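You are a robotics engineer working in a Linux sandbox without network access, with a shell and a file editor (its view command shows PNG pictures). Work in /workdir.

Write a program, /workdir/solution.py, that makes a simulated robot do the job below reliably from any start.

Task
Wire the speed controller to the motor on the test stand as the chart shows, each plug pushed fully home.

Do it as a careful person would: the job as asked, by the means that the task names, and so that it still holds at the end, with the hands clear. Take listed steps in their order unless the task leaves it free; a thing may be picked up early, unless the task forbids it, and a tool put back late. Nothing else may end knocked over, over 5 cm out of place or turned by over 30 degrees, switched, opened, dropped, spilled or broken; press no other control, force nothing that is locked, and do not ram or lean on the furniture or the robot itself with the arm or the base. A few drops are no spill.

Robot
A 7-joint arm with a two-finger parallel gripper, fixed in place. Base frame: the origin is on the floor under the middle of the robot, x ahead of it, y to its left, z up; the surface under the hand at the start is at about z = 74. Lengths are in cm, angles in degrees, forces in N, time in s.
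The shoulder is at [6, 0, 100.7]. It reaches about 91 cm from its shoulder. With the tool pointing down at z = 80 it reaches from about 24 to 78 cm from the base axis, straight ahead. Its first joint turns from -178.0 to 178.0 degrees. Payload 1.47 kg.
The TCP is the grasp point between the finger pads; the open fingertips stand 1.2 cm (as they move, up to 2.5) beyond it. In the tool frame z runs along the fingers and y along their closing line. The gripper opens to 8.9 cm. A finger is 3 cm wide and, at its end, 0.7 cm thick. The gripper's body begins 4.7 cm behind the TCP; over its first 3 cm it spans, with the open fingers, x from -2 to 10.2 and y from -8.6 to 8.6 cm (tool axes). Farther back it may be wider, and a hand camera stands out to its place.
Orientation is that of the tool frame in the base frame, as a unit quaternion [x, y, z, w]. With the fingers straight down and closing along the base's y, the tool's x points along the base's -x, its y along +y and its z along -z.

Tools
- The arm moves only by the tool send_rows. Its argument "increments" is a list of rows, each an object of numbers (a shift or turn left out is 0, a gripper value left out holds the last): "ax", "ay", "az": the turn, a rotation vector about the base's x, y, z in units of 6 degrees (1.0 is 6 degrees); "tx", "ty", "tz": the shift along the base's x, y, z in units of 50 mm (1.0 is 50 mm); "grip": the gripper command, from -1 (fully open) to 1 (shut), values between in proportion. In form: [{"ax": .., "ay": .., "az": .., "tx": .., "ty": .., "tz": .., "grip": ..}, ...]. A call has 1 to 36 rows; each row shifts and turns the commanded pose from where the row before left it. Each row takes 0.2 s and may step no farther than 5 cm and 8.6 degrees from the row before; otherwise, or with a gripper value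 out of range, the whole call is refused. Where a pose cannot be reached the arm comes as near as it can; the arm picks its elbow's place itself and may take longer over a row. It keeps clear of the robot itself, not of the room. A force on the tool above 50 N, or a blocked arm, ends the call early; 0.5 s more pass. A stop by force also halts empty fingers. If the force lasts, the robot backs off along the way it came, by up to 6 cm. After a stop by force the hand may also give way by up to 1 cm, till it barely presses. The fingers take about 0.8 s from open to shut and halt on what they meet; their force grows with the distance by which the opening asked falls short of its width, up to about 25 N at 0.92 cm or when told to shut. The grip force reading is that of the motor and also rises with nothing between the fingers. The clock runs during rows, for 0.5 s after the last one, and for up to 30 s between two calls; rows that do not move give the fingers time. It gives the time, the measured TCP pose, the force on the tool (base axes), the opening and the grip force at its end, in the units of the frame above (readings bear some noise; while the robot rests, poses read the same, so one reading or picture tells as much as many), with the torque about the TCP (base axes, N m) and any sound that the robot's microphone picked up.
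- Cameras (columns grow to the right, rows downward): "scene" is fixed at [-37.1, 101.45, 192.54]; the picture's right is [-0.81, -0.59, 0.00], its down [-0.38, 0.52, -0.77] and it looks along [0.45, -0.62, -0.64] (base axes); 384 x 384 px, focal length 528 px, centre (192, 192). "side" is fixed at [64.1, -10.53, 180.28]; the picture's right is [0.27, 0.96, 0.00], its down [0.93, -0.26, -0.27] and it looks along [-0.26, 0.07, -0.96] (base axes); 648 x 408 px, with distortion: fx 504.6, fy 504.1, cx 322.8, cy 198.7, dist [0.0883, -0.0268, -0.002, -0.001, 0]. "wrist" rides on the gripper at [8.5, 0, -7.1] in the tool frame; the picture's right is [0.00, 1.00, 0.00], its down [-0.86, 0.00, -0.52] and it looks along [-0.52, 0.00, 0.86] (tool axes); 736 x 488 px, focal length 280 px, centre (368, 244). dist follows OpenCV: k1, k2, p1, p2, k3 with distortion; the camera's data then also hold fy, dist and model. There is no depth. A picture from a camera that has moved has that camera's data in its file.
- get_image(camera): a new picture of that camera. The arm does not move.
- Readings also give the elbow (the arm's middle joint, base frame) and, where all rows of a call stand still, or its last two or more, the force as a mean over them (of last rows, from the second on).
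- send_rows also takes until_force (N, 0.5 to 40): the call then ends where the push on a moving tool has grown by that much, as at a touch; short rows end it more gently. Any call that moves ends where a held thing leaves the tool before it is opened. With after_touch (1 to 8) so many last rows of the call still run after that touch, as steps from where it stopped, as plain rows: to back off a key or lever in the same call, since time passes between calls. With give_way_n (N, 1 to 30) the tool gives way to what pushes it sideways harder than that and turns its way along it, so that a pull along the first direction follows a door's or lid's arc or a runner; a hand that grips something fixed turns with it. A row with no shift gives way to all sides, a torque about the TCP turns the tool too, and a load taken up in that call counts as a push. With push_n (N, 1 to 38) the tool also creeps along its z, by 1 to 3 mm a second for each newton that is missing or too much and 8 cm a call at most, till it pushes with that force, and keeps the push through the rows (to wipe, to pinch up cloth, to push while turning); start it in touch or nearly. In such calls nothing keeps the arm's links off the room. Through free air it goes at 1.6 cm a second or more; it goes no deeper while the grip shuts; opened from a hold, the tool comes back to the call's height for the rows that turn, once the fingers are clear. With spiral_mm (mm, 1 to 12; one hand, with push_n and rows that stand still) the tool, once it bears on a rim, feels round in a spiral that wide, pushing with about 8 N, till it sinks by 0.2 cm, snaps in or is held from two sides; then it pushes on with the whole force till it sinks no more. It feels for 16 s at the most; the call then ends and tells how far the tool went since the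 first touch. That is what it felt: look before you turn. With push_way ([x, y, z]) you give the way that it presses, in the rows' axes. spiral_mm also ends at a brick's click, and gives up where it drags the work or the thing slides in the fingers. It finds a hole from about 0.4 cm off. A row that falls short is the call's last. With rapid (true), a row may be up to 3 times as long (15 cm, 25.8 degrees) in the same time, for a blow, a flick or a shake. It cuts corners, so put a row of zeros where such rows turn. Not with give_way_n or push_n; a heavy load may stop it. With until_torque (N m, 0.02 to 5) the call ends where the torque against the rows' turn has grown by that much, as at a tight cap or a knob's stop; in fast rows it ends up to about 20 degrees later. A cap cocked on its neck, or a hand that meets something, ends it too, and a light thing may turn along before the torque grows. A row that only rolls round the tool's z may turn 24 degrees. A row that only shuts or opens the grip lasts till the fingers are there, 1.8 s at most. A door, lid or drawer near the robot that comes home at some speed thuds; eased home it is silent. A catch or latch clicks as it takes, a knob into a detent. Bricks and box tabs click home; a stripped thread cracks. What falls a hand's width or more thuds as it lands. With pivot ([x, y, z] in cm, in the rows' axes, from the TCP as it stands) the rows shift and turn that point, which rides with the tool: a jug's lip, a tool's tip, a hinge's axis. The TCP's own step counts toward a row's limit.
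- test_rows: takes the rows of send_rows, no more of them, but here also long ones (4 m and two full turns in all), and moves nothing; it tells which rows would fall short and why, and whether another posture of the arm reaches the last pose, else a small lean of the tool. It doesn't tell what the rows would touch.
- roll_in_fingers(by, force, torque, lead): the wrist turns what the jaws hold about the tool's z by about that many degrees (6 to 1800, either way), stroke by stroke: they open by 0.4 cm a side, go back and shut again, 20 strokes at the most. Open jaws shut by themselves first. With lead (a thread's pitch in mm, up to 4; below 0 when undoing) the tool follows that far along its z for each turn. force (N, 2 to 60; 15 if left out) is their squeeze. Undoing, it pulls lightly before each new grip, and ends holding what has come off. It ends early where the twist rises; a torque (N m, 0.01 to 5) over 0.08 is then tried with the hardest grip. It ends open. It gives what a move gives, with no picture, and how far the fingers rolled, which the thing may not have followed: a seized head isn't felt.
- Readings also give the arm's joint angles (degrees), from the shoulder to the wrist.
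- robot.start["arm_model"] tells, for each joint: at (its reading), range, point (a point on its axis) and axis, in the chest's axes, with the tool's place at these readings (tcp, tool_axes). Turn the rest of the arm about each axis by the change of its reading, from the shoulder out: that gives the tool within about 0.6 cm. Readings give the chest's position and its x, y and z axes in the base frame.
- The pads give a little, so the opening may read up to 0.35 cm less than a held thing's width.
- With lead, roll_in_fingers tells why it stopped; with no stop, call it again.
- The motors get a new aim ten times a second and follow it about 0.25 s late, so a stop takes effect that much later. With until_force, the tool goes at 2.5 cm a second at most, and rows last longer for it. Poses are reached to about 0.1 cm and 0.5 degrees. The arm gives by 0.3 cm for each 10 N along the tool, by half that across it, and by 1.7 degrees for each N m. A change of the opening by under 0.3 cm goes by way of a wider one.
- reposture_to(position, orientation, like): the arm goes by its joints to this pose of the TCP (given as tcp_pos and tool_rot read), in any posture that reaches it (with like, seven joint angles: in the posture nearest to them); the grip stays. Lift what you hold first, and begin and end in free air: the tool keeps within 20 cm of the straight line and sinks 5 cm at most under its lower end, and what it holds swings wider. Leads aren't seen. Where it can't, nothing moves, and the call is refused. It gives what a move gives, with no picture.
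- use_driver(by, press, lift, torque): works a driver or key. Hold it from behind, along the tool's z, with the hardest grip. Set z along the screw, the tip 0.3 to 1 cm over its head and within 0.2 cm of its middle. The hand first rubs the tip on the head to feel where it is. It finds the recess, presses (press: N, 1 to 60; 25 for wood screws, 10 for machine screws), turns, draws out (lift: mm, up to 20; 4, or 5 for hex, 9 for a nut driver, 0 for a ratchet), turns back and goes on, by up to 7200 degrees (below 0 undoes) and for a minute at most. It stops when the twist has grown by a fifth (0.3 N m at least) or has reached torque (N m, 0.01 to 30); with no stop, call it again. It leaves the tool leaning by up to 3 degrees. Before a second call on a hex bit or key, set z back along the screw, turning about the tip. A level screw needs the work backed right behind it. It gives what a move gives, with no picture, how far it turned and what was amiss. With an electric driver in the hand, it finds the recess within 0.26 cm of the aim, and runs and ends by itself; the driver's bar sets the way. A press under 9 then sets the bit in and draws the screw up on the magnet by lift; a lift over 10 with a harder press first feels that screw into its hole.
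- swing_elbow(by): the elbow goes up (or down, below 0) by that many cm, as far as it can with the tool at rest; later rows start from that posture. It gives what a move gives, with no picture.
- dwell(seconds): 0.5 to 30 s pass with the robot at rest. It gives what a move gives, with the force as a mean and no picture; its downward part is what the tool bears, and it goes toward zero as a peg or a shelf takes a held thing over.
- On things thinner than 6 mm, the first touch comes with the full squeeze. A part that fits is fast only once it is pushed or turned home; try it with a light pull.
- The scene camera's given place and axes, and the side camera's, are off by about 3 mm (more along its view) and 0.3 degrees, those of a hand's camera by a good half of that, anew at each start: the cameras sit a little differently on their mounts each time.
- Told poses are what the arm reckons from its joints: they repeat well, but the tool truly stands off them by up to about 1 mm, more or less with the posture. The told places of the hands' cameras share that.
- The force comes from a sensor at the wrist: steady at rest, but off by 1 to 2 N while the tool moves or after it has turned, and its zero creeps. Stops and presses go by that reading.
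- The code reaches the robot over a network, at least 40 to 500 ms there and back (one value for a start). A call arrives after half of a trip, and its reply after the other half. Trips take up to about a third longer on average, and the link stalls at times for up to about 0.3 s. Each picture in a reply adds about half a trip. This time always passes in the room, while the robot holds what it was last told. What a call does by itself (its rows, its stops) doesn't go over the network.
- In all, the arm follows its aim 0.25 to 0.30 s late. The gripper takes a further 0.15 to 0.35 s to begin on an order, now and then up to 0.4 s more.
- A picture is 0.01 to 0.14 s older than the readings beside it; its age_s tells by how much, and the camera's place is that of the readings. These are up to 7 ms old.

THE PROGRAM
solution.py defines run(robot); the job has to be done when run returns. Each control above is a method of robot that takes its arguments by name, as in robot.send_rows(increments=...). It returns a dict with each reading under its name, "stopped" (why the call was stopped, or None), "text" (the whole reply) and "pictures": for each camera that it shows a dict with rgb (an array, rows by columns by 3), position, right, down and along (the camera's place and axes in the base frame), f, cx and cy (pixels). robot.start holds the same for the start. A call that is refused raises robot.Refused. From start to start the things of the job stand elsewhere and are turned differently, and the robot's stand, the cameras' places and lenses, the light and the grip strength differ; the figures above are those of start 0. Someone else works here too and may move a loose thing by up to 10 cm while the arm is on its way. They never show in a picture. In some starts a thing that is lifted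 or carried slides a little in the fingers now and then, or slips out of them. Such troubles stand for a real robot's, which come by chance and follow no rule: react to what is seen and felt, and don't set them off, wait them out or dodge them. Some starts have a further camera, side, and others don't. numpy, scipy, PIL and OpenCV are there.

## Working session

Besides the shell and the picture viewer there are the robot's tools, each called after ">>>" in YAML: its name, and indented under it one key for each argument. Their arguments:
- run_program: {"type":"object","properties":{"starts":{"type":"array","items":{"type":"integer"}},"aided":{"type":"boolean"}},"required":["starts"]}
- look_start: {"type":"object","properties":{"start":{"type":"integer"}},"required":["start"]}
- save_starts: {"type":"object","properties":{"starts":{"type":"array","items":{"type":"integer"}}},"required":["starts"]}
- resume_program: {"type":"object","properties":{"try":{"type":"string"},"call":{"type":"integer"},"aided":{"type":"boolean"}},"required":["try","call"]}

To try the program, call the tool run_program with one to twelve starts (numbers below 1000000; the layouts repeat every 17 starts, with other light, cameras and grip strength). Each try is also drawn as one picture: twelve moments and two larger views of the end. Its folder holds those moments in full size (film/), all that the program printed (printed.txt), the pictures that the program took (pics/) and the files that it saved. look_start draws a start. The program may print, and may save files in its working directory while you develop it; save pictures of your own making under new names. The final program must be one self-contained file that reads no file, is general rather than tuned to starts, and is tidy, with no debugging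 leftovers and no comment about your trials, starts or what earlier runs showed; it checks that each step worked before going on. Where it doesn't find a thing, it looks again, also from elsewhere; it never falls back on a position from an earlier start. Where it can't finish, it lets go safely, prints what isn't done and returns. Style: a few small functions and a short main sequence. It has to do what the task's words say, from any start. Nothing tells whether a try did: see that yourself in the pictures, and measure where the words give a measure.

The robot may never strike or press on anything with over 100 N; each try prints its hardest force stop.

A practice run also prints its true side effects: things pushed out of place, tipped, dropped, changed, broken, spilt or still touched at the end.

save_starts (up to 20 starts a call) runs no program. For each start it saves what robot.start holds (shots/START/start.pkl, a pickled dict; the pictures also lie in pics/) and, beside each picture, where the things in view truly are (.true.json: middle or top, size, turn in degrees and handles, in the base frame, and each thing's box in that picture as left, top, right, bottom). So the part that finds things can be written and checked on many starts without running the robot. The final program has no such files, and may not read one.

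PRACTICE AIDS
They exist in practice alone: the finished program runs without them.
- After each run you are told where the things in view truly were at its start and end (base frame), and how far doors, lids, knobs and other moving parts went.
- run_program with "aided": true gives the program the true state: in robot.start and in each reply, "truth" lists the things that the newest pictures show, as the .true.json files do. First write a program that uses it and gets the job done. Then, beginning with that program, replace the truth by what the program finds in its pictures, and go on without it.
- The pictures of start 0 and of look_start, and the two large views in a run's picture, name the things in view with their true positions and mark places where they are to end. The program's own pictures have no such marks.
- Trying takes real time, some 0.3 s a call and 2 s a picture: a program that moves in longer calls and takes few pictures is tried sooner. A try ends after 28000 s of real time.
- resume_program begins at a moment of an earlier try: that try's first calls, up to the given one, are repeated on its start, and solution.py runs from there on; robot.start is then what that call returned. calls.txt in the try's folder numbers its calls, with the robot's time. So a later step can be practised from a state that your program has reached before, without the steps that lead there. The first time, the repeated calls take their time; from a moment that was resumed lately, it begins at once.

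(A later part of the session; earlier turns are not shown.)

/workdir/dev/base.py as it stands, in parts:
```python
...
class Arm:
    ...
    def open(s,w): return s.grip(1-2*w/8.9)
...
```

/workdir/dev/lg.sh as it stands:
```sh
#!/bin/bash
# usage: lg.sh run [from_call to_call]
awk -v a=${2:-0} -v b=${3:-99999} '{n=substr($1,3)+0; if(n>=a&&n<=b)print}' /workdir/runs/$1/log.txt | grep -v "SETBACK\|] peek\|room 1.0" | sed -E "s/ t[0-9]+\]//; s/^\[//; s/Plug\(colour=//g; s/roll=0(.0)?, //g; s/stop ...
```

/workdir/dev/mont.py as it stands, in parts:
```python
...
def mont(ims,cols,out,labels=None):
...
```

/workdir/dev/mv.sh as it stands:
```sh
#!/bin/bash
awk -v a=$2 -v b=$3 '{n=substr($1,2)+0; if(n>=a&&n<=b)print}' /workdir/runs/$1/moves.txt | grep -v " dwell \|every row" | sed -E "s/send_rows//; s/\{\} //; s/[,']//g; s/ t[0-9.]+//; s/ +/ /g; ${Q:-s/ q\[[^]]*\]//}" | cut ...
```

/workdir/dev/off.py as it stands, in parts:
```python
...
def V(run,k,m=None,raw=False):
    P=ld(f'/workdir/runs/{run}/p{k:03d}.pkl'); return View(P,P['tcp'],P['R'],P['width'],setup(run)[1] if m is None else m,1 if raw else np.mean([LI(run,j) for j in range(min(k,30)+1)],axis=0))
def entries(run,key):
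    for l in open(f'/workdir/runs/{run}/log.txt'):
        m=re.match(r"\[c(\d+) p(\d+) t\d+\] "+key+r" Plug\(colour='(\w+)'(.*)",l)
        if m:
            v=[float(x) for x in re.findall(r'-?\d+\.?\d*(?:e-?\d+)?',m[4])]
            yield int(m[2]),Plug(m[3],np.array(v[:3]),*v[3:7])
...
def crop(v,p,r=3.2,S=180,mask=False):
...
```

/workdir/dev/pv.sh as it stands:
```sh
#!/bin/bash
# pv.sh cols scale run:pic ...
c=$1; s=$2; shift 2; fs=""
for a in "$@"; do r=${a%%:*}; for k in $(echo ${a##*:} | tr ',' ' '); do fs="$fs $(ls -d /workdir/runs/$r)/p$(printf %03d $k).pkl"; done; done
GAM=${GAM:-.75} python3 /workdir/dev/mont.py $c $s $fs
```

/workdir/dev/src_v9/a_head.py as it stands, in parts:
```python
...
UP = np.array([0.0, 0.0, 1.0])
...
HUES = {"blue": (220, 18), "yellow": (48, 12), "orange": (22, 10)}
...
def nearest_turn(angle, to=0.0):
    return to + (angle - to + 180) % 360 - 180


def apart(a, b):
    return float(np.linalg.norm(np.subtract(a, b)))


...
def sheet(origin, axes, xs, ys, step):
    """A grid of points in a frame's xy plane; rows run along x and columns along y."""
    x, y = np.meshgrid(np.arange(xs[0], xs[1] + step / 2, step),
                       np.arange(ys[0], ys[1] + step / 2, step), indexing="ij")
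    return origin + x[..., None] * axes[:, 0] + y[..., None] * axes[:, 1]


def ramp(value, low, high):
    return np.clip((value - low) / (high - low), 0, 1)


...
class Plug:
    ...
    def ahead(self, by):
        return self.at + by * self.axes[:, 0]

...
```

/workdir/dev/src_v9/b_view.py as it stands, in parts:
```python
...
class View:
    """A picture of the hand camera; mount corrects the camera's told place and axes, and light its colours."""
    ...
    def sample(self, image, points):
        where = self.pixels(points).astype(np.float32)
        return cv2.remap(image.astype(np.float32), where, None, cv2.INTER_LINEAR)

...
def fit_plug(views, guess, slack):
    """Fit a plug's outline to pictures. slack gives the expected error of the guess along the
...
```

View /workdir/v/m.png

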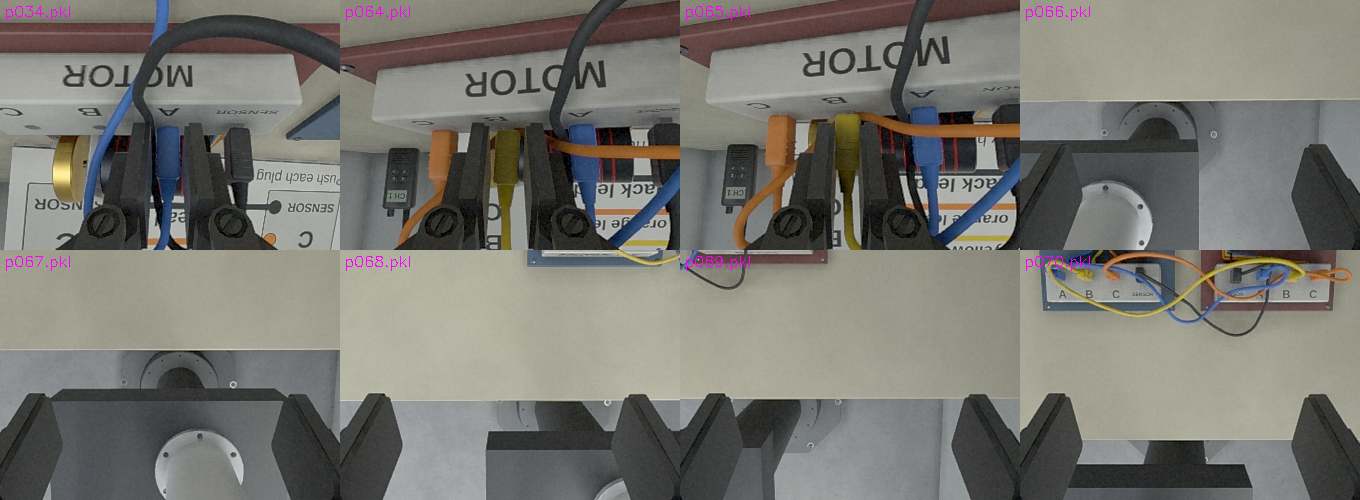

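```bash
cd /workdir && W=100 dev/lg.sh 036_start297 390 700 | grep -v "robot refused\|rim\|sank\|gap\|heading\|in hand" | cut -c1-130; dev/pv.sh 3 .62 036_start297:$(grep -A1 "===== yellow 1" runs/036_start297/log.txt | grep -o "p[0-9]* t[0-9]*\] guesses" | cut -d' ' -f1 | tr -d p | sed -n 2,7p | paste -sd,)
```

```text
c390 p56 ===== yellow 1
c393 p56 raised the arm fell short
c397 p57 guesses [[-15.73 19.96] 121 0.70]
c404 p59 examined yellow  119.41 4.49 0.50 [-15.83 20.09 0.63]
c409 p60 guesses [[-15.82 20.1 ] 120 0.74]
c416 p62 examined yellow  119.40 3.14 0.51 [-15.8 20.08 0.61]
c421 p63 guesses [[-15.61 19.67] 119 0.62]
c428 p65 examined yellow  119.20 12.24 0.49 [-15.8 20.09 0.74]
c434 p66 guesses [[-15.83 19.74] 118 0.61]
c442 p68 examined yellow  119.82 3.93 0.51 [-15.82 20.08 0.62]
c452 p68 HEARD [heard: pop]
c466 p69 pushed controller B [0.19 0.14 -1.05] True
c474 p70 ===== yellow 1
c478 p71 guesses [[-2.55 25.93] 26 0.83]
c485 p73 examined yellow  24.21 -9.19 0.45 [-2.28 26.17 0.79]
c491 p74 guesses [[-2.47 26.08] 27 0.74 [-8.38 10.03] 204 0.48]
c498 p76 examined yellow  24.17 -8.97 0.42 [-2.3 26.18 0.79]
c507 p78 examined yellow  224.46 -27.51 0.26 [-7.72 9.96 1.09]
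c512 p79 guesses [[-2.33 25.92] 28 0.84]
c520 p81 examined yellow  24.07 -10.19 0.45 [-2.28 26.22 0.81]
c526 p82 guesses [[-2.63 25.99] 388 0.66]
c534 p84 examined yellow  384.62 -9.80 0.42 [-2.3 26.18 0.8 ]
c544 p84 HEARD [heard: pop]
c558 p85 pushed controller B [0.17 0.1 -1.05] True
c566 p86 ===== yellow 1
c571 p87 guesses [[-6.58 25.49] 39 0.81]
c578 p89 examined yellow  35.64 -13.94 0.45 [-6.28 25.81 0.92]
c583 p90 guesses [[-6.59 25.58] 39 0.68 [-6.15 10.75] 427 0.45]
c590 p92 examined yellow  35.27 -14.42 0.45 [-6.26 25.82 0.95]
c596 p94 examined yellow  627.19 -3.89 0.32 [-6.21 10.37 0.62]
c601 p95 guesses [[-6.57 25.26] 40 0.82]
c608 p97 examined yellow  35.73 -12.87 0.42 [-6.29 25.8 0.9 ]
c613 p98 guesses [[-6.48 25.52] 42 0.80]
c620 p100 examined yellow  36.29 -10.97 0.42 [-6.33 25.82 0.84]
c630 p100 HEARD [heard: pop]
c647 p102 pushed controller B [0.15 0.09 -1.03] True
c655 p103 ===== yellow 1
c660 p104 guesses []
c663 p105 guesses []
c666 p106 guesses []
c670 p107 guesses []
c678 p107 HEARD [heard: pop]
c692 p108 pushed controller B [0.14 0.08 -1.09] True
c700 p109 ===== yellow 1
```

View /workdir/v/m.png

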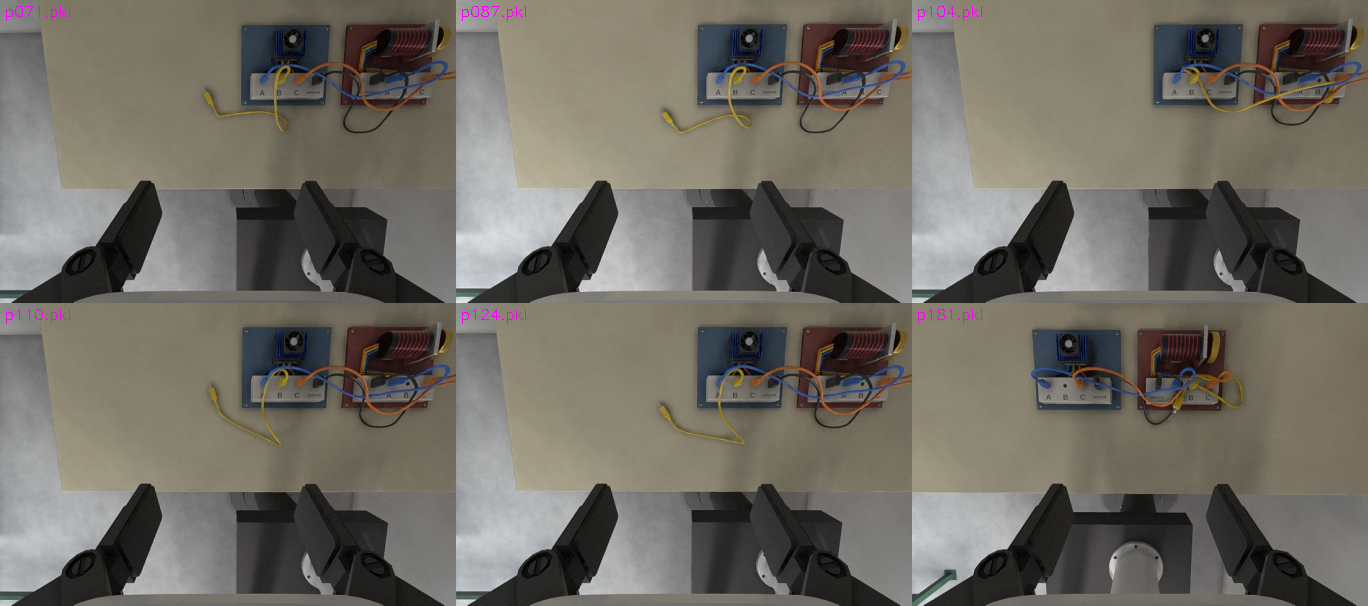

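```bash
cd /workdir && cat > /tmp/a.py <<'E'
exec(open('/workdir/dev/off.py').read())
run='036_start297'; ims=[]
for k,p in entries(run,'examined'):
    if k in (59,73,89) or p.colour=='yellow' and k<52:
        for j in (k-1,k):
            v=V(run,j); ims+=[crop(v,p,S=170),crop(v,p,S=170,mask=True)]
            pts=sheet(p.at+.55*UP,p.axes,(-1,1),(-.3,.3),.1); print(j,p.match,v.sample(v.rgb,pts).mean((0,1)),v.sample(v.saturation,pts).mean(),v.sample(v.hue,pts).mean())
mont(ims,8,'/workdir/v/a.png')
E
python3 /tmp/a.py; W=100 dev/lg.sh 036_start287 192 384 | grep -v "robot refused\|rim\|sank\|gap\|in hand\|shut" | cut -c1-110; Q='s/x/x/' W=170 dev/mv.sh 036_start287 216 228
```

```text
47 0.76 [147.47 123.09  24.04] 0.83598834 48.136047
48 0.76 [148.99 124.41  24.97] 0.8317948 48.09453
58 0.5 [149.39 125.32  26.89] 0.8158463 48.138462
59 0.5 [159.08 138.94  73.98] 0.554548 45.715424
72 0.45 [147.06 126.97  59.16] 0.61202985 46.105072
73 0.45 [158.1  134.59  65.38] 0.58699155 44.780605
88 0.45 [156.42 134.24  52.43] 0.6640013 46.914825
89 0.45 [168.75 144.41  67.35] 0.6013848 45.588078

c192 p29 ===== blue 2
c198 p30 guesses [[-14.68 -21.68] 216 0.82 [-16.  -13.85] 221 0.79]
c205 p32 examined blue  215.97 2.40 0.79 [-14.68 -21.71 0.6 ]
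c206 p32 reach -136.02 55
c226 p34 raised the arm has no way there
c228 p34 ===== blue 2
c234 p35 guesses [[-14.42 -21.85] 219 0.80 [-16.01 -13.87] 224 0.75]
c241 p37 examined blue  216.70 21.99 0.82 [-15.91 -14. 0.98]
c242 p37 reach -143.29 55
c254 p38 raised the arm has no way there
c256 p38 ===== blue 2
c262 p39 guesses [[-14.37 -21.86] 219 0.82 [-15.88 -14.02] 220 0.74]
c269 p41 examined blue  218.63 2.02 0.79 [-14.38 -21.88 0.59]
c270 p41 reach -133.36 55
c285 p42 raised the arm has no way there
c287 p42 ===== blue 2
c293 p43 guesses [[-14.21 -22.13] 220 0.82 [-15.96 -14.02] 224 0.74 [1.79 -19.52] 13 0.46]
c300 p45 examined blue  217.33 22.34 0.82 [-15.88 -14.13 0.99]
c301 p45 reach -142.66 0
c308 p45 lift off stand
c311 p45 raised the arm has no way there
c313 p45 ===== blue 2
c319 p46 guesses [[-14.2 -22.1] 221 0.82 [-15.9  -14.09] 219 0.75]
c326 p48 examined blue  220.16 2.36 0.79 [-14.22 -22.16 0.6 ]
c327 p48 reach -139.83 0
c334 p48 lift off stand
c337 p48 raised the arm has no way there
c339 p48 ===== blue 2
c345 p49 guesses [[-14.19 -22.21] 220 0.81 [-15.94 -14.04] 224 0.74 [1.53 -19.66] 11 0.47 [-2.43 -20
c352 p51 examined blue  216.89 22.47 0.82 [-15.86 -14.16 0.99]
c358 p53 examined blue  219.87 1.66 0.80 [-14.19 -22.22 0.58]
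c367 p55 examined blue  20.97 -5.48 0.30 [1.54 -19.35 1.68]
c372 p56 guesses [[-14.19 -22.22] 220 0.81 [-15.95 -14.03] 224 0.75]; tease [-11.9 -14. 0.55] 135 [-0.71 -5.66
c373 p56 reach -44.99 0
c383 p56 ===== blue 2
c216 2 [42.99 -38.99 76.92] F[-0.9 1.5 5.9] w1.08 q[-15 46 -16 98 -45 67 138] 
c218 pic 33 [([41.3 -40.7 74.5] -47.0 90)]
c219 2 [43.0 -39.0 76.93] F[0.0 0.1 0.2] w1.48 q[-15 46 -16 98 -45 67 138] 
c220 2 {until_force: 15} [43.05 -38.88 76.68] F[-1.4 -0.7 2.5] w1.48 q[-15 46 -15 97 -45 67 137] 
c221 2 [43.22 -38.86 76.65] F[-0.2 -1.3 2.8] w1.12 q[-15 46 -15 97 -45 67 137] 
c223 pic 34 [([39.9 -32.7 74.8] -53.0 70) ([41.3 -40.7 74.6] -47.0 90)]
c224 test would fall short: row 5 6 7 (row 5: the arm is stretched; short by 4.8 cm and 0.0 degrees; another posture of the arm reaches the last pose)
c225 test would fall short: row 5 6 7 (row 5: the arm is stretched; short by 1.0 cm and 0.0 degrees; another posture of the arm reaches the last pose)
c226 test would fall short: row 5 (row 5: the arm is stretched; short by 6.5 cm and 0.0 degrees; another posture of the arm reaches the last pose)
c227 2 [43.21 -38.83 76.66] F[1.1 -1.1 2.8] w2.08 q[-15 46 -16 97 -45 67 138] 
c228 4 [43.11 -38.78 82.62] F[-0.1 -0.2 -0.3] w2.12 q[-14 39 -16 99 -44 71 134] 
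```

View /workdir/v/a.png

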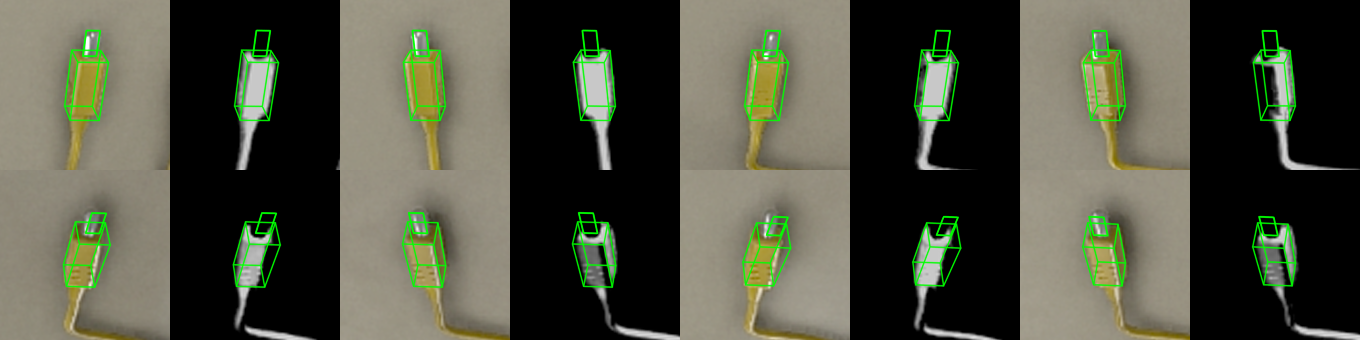

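```bash
cd /workdir && cat > dev/tn.py <<'E'
exec(open('/workdir/dev/off.py').read())
import os
from multiprocessing import Pool
old=View.tinted
def new(self, colour):
    strength = self.strength(colour)
    near_core = cv2.dilate((strength > 0.56).astype(np.uint8), np.ones((5, 5) if colour=='blue' else (9,9)))
    return near_core * ramp(strength, 0.15 if colour == "blue" else 0.33, 0.62)
def job(a):
    run,k,p=a; vs=[V(run,k-1),V(run,k)]
    T=[x for x in vs[1].picture['truth'] or [] if 'bullet plug' in x['name'] and apart(x['centre'],p.ahead(.5))<.8 and x['centre'][2]<77]
    out=[]
    for f in (old,new):
        View.tinted=f
        for v in vs: v.masks={}
        q=fit_plug(vs,p,(1,1,1,20,20,0))
        out.append((q.match,*((T[0]['centre']-q.at)@q.axes),abs(nearest_turn(q.yaw-T[0]['yaw']+90))) if T else (q.match,np.nan,0,0,0))
    return run,k,p.match,np.array(out),p.colour
if __name__=='__main__':
    J=[]
    for run in sorted(os.listdir('/workdir/runs')):
        if run[:3] in('034','036'): J+=[(run,k,p) for k,p in entries(run,'examined') if p.colour!='black'][:24 if '297' in run else 8]
    R=Pool(2).map(job,J,4)
    for c in HUES:
        G=np.array([r[3] for r in R if r[4]==c and np.isfinite(r[3][0,1]) and r[2]>=.7]); print(c,len(G),G.mean(0).ravel(),G.std(0).ravel())
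    print('weak',[(r[3][:,0].round(2).tolist()) for r in R if np.isfinite(r[3][0,1]) and r[2]<.7])
    print('false',[(r[3][:,0].round(2).tolist()) for r in R if not np.isfinite(r[3][0,1])])
E
time python3 dev/tn.py
python3 - <<'E'
import os,re,numpy as np
num=lambda s:[float(x) for x in re.findall(r'-?\d+\.?\d*(?:e-?\d+)?',s)]
for run in sorted(os.listdir('runs')):
    if run[:3]<'030': continue
    L=open(f'runs/{run}/moves.txt').readlines()
    for i,l in enumerate(L):
        if 'spiral' in l:
            P=lambda l:np.array(num(l.split(' F[')[0].split('[')[-1])); T=lambda l:float(re.search(r' t([\d.]+)',l)[1])
            print(run[:4]+run[9:],l.split()[0],re.search(r' w([\d.]+)',L[i-1])[1],(P(l)-P(L[i-1])).round(2).tolist(),round(T(l)-T(L[i-1])),'snap' in l+L[i+1]+L[i+2],re.findall('row \d+: (.{12})',l),end=' | ')
E
```

```text
blue 62 [ 0.81  0.52 -0.01  0.07 19.68  0.83  0.51 -0.01  0.06 19.68] [ 0.04  0.07  0.05  0.11 45.94  0.03  0.07  0.05  0.11 45.94]
yellow 39 [0.82 0.55 0.01 0.11 2.92 0.88 0.53 0.01 0.11 2.93] [ 0.04  0.06  0.07  0.1  14.13  0.02  0.06  0.07  0.1  14.13]
orange 45 [ 0.83  0.6  -0.01  0.13  0.51  0.85  0.58 -0.01  0.13  0.51] [0.04 0.09 0.05 0.12 0.36 0.03 0.08 0.05 0.11 0.4 ]
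weak [[0.67, 0.8], [0.47, 0.46], [0.74, 0.83], [0.7, 0.75], [0.56, 0.74], [0.51, 0.66], [0.52, 0.69], [0.53, 0.7], [0.52, 0.69], [0.47, 0.69], [0.46, 0.69], [0.47, 0.69], [0.45, 0.68], [0.48, 0.7], [0.47, 0.71], [0.45, 0.71], [0.47, 0.69], [0.41, 0.65], [0.38, 0.64], [0.4, 0.64], [0.42, 0.66], [0.64, 0.83]]
false [[0.0, 0.0], [0.0, 0.0], [0.49, 0.49], [0.0, 0.0], [0.2, 0.27], [0.32, 0.33], [0.0, 0.0], [0.0, 0.0], [0.3, 0.35], [0.33, 0.35]]
030_103 c207 1.13 [4.64, -4.2, 4.0] 1 False ['the force on'] | 030_120 c110 1.72 [-0.27, 0.15, -0.81] 8 True ['it sank and '] | 030_120 c223 1.68 [-0.06, -0.41, -0.76] 15 True ['it sank and '] | 030_120 c331 1.68 [-0.07, -0.38, -0.86] 11 True ['it sank and '] | 030_120 c442 1.68 [0.0, -0.44, -0.53] 7 True ['it sank and '] | 030_120 c949 1.12 [-0.39, -0.07, -0.78] 9 True ['it sank and '] | 030_120 c999 1.12 [0.0, 0.0, 0.0] 13 False [] | 030_68 c118 1.68 [0.4, -0.1, -1.02] 17 True [] | 030_68 c208 1.12 [-0.15, -0.28, -1.07] 11 True ['it sank and '] | 030_71 c197 1.08 [-0.24, 0.13, -0.93] 10 True ['it sank and '] | 030_73 c144 1.67 [-0.01, -0.31, -0.89] 17 True ['it sank and '] | 030_76 c387 1.08 [-0.15, -0.05, -1.67] 7 True ['it sank and '] | 030_77 c67 1.72 [-0.12, -0.11, -0.8] 9 True ['it sank and '] | 030_77 c133 1.0 [-0.51, 0.01, -1.22] 17 True [] | 030_77 c188 1.12 [-0.19, 0.01, -0.73] 6 True ['it sank and '] | 030_77 c318 1.08 [-0.18, -0.01, -1.04] 8 True ['it sank and '] | 030_78 c111 1.01 [0.01, -0.02, -0.55] 10 True ['it sank and '] | 030_82 c109 1.76 [-0.03, -0.01, -0.93] 8 True ['it sank and '] | 034_207 c70 1.73 [-0.1, -0.21, -0.75] 11 True ['it sank and '] | 034_209 c71 1.71 [-0.07, -0.17, -0.79] 11 True ['it sank and '] | 034_218 c78 1.76 [-0.07, 0.07, -0.69] 7 True ['it sank and '] | 034_218 c127 1.68 [-0.05, -0.27, -0.51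] 6 True ['it sank and '] | 034_222 c73 1.77 [0.02, -0.05, -0.95] 14 True ['it sank and '] | 034_222 c122 1.71 [0.19, 0.03, -0.85] 10 True ['it sank and '] | 034_233 c140 1.68 [-0.14, -0.4, -0.87] 11 True ['it sank and '] | 034_245 c331 1.13 [-0.26, -0.12, -0.4] 3 False ['the held thi'] | 034_245 c465 1.13 [0.03, 0.1, -0.69] 8 False ['it sank and '] | 034_248 c670 0.99 [-0.32, -0.21, -0.71] 12 True ['it sank and '] | 034_248 c941 1.72 [-0.2, -0.31, -0.94] 17 True [] | 034_256 c77 1.68 [0.38, -0.25, -0.45] 17 False [] | 034_256 c227 1.72 [0.07, 0.37, -0.99] 17 False [] | 034_80 c75 1.76 [0.05, 0.04, -0.7] 8 True ['it sank and '] | 034_80 c171 1.09 [0.08, 0.11, -0.74] 8 True ['it sank and '] | 035_262 c67 1.7 [-0.3, -0.01, -0.87] 11 True ['it sank and '] | 035_262 c110 1.0 [-0.06, -0.32, -0.53] 11 True ['it sank and '] | 035_263 c215 1.11 [-0.01, -0.56, -0.52] 17 False [] | 035_265 c109 1.01 [-0.13, -0.18, -0.58] 12 True ['it sank and '] | 035_273 c78 1.7 [0.11, 0.06, -0.66] 7 True ['it sank and '] | 035_274 c65 1.75 [-0.05, 0.0, -0.88] 12 True ['it sank and '] | 035_274 c166 1.73 [-0.17, -0.1, -0.79] 9 True ['it sank and '] | 035_275 c72 1.73 [-0.37, -0.02, -0.68] 7 True ['it sank and '] | 035_275 c325 1.12 [-0.21, 0.11, -0.95] 6 True ['it sank and '] | 035_290 c73 1.75 [0.22, -0.23, -1.03] 18 True [] | 036_276 c73 1.75 [0.08, -0.45, -1.0] 17 True ['it sank and '] | 036_283 c169 1.12 [-0.22, 0.08, -0.74] 6 True ['it sank and '] | 036_283 c219 1.12 [0.05, -0.04, -0.93] 8 True ['it sank and '] | 036_283 c408 1.12 [-0.16, -0.21, -0.93] 11 True ['it sank and '] | 036_287 c72 1.76 [-0.05, 0.18, -0.87] 13 True ['it sank and '] | 036_287 c181 1.12 [-0.49, 0.17, -0.53] 17 False [] | 036_288 c70 1.79 [0.05, -0.04, -0.94] 17 True ['it sank and '] | 036_291 c264 1.08 [-0.1, 0.06, -0.81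] 6 True ['it sank and '] | 036_297 c112 0.99 [0.31, 0.08, -1.45] 18 True ['the force on'] | 036_307 c74 1.76 [0.22, 0.18, -0.86] 14 True ['it sank and '] | 036_308 c67 1.73 [-0.23, -0.09, -0.84] 10 True ['it sank and '] | 036_324 c82 1.76 [0.13, 0.23, -0.83] 7 True ['it sank and '] | 
real	0m14.275s
user	0m26.923s
sys	0m0.540s
<stdin>:9: SyntaxWarning: invalid escape sequence '\d'
```

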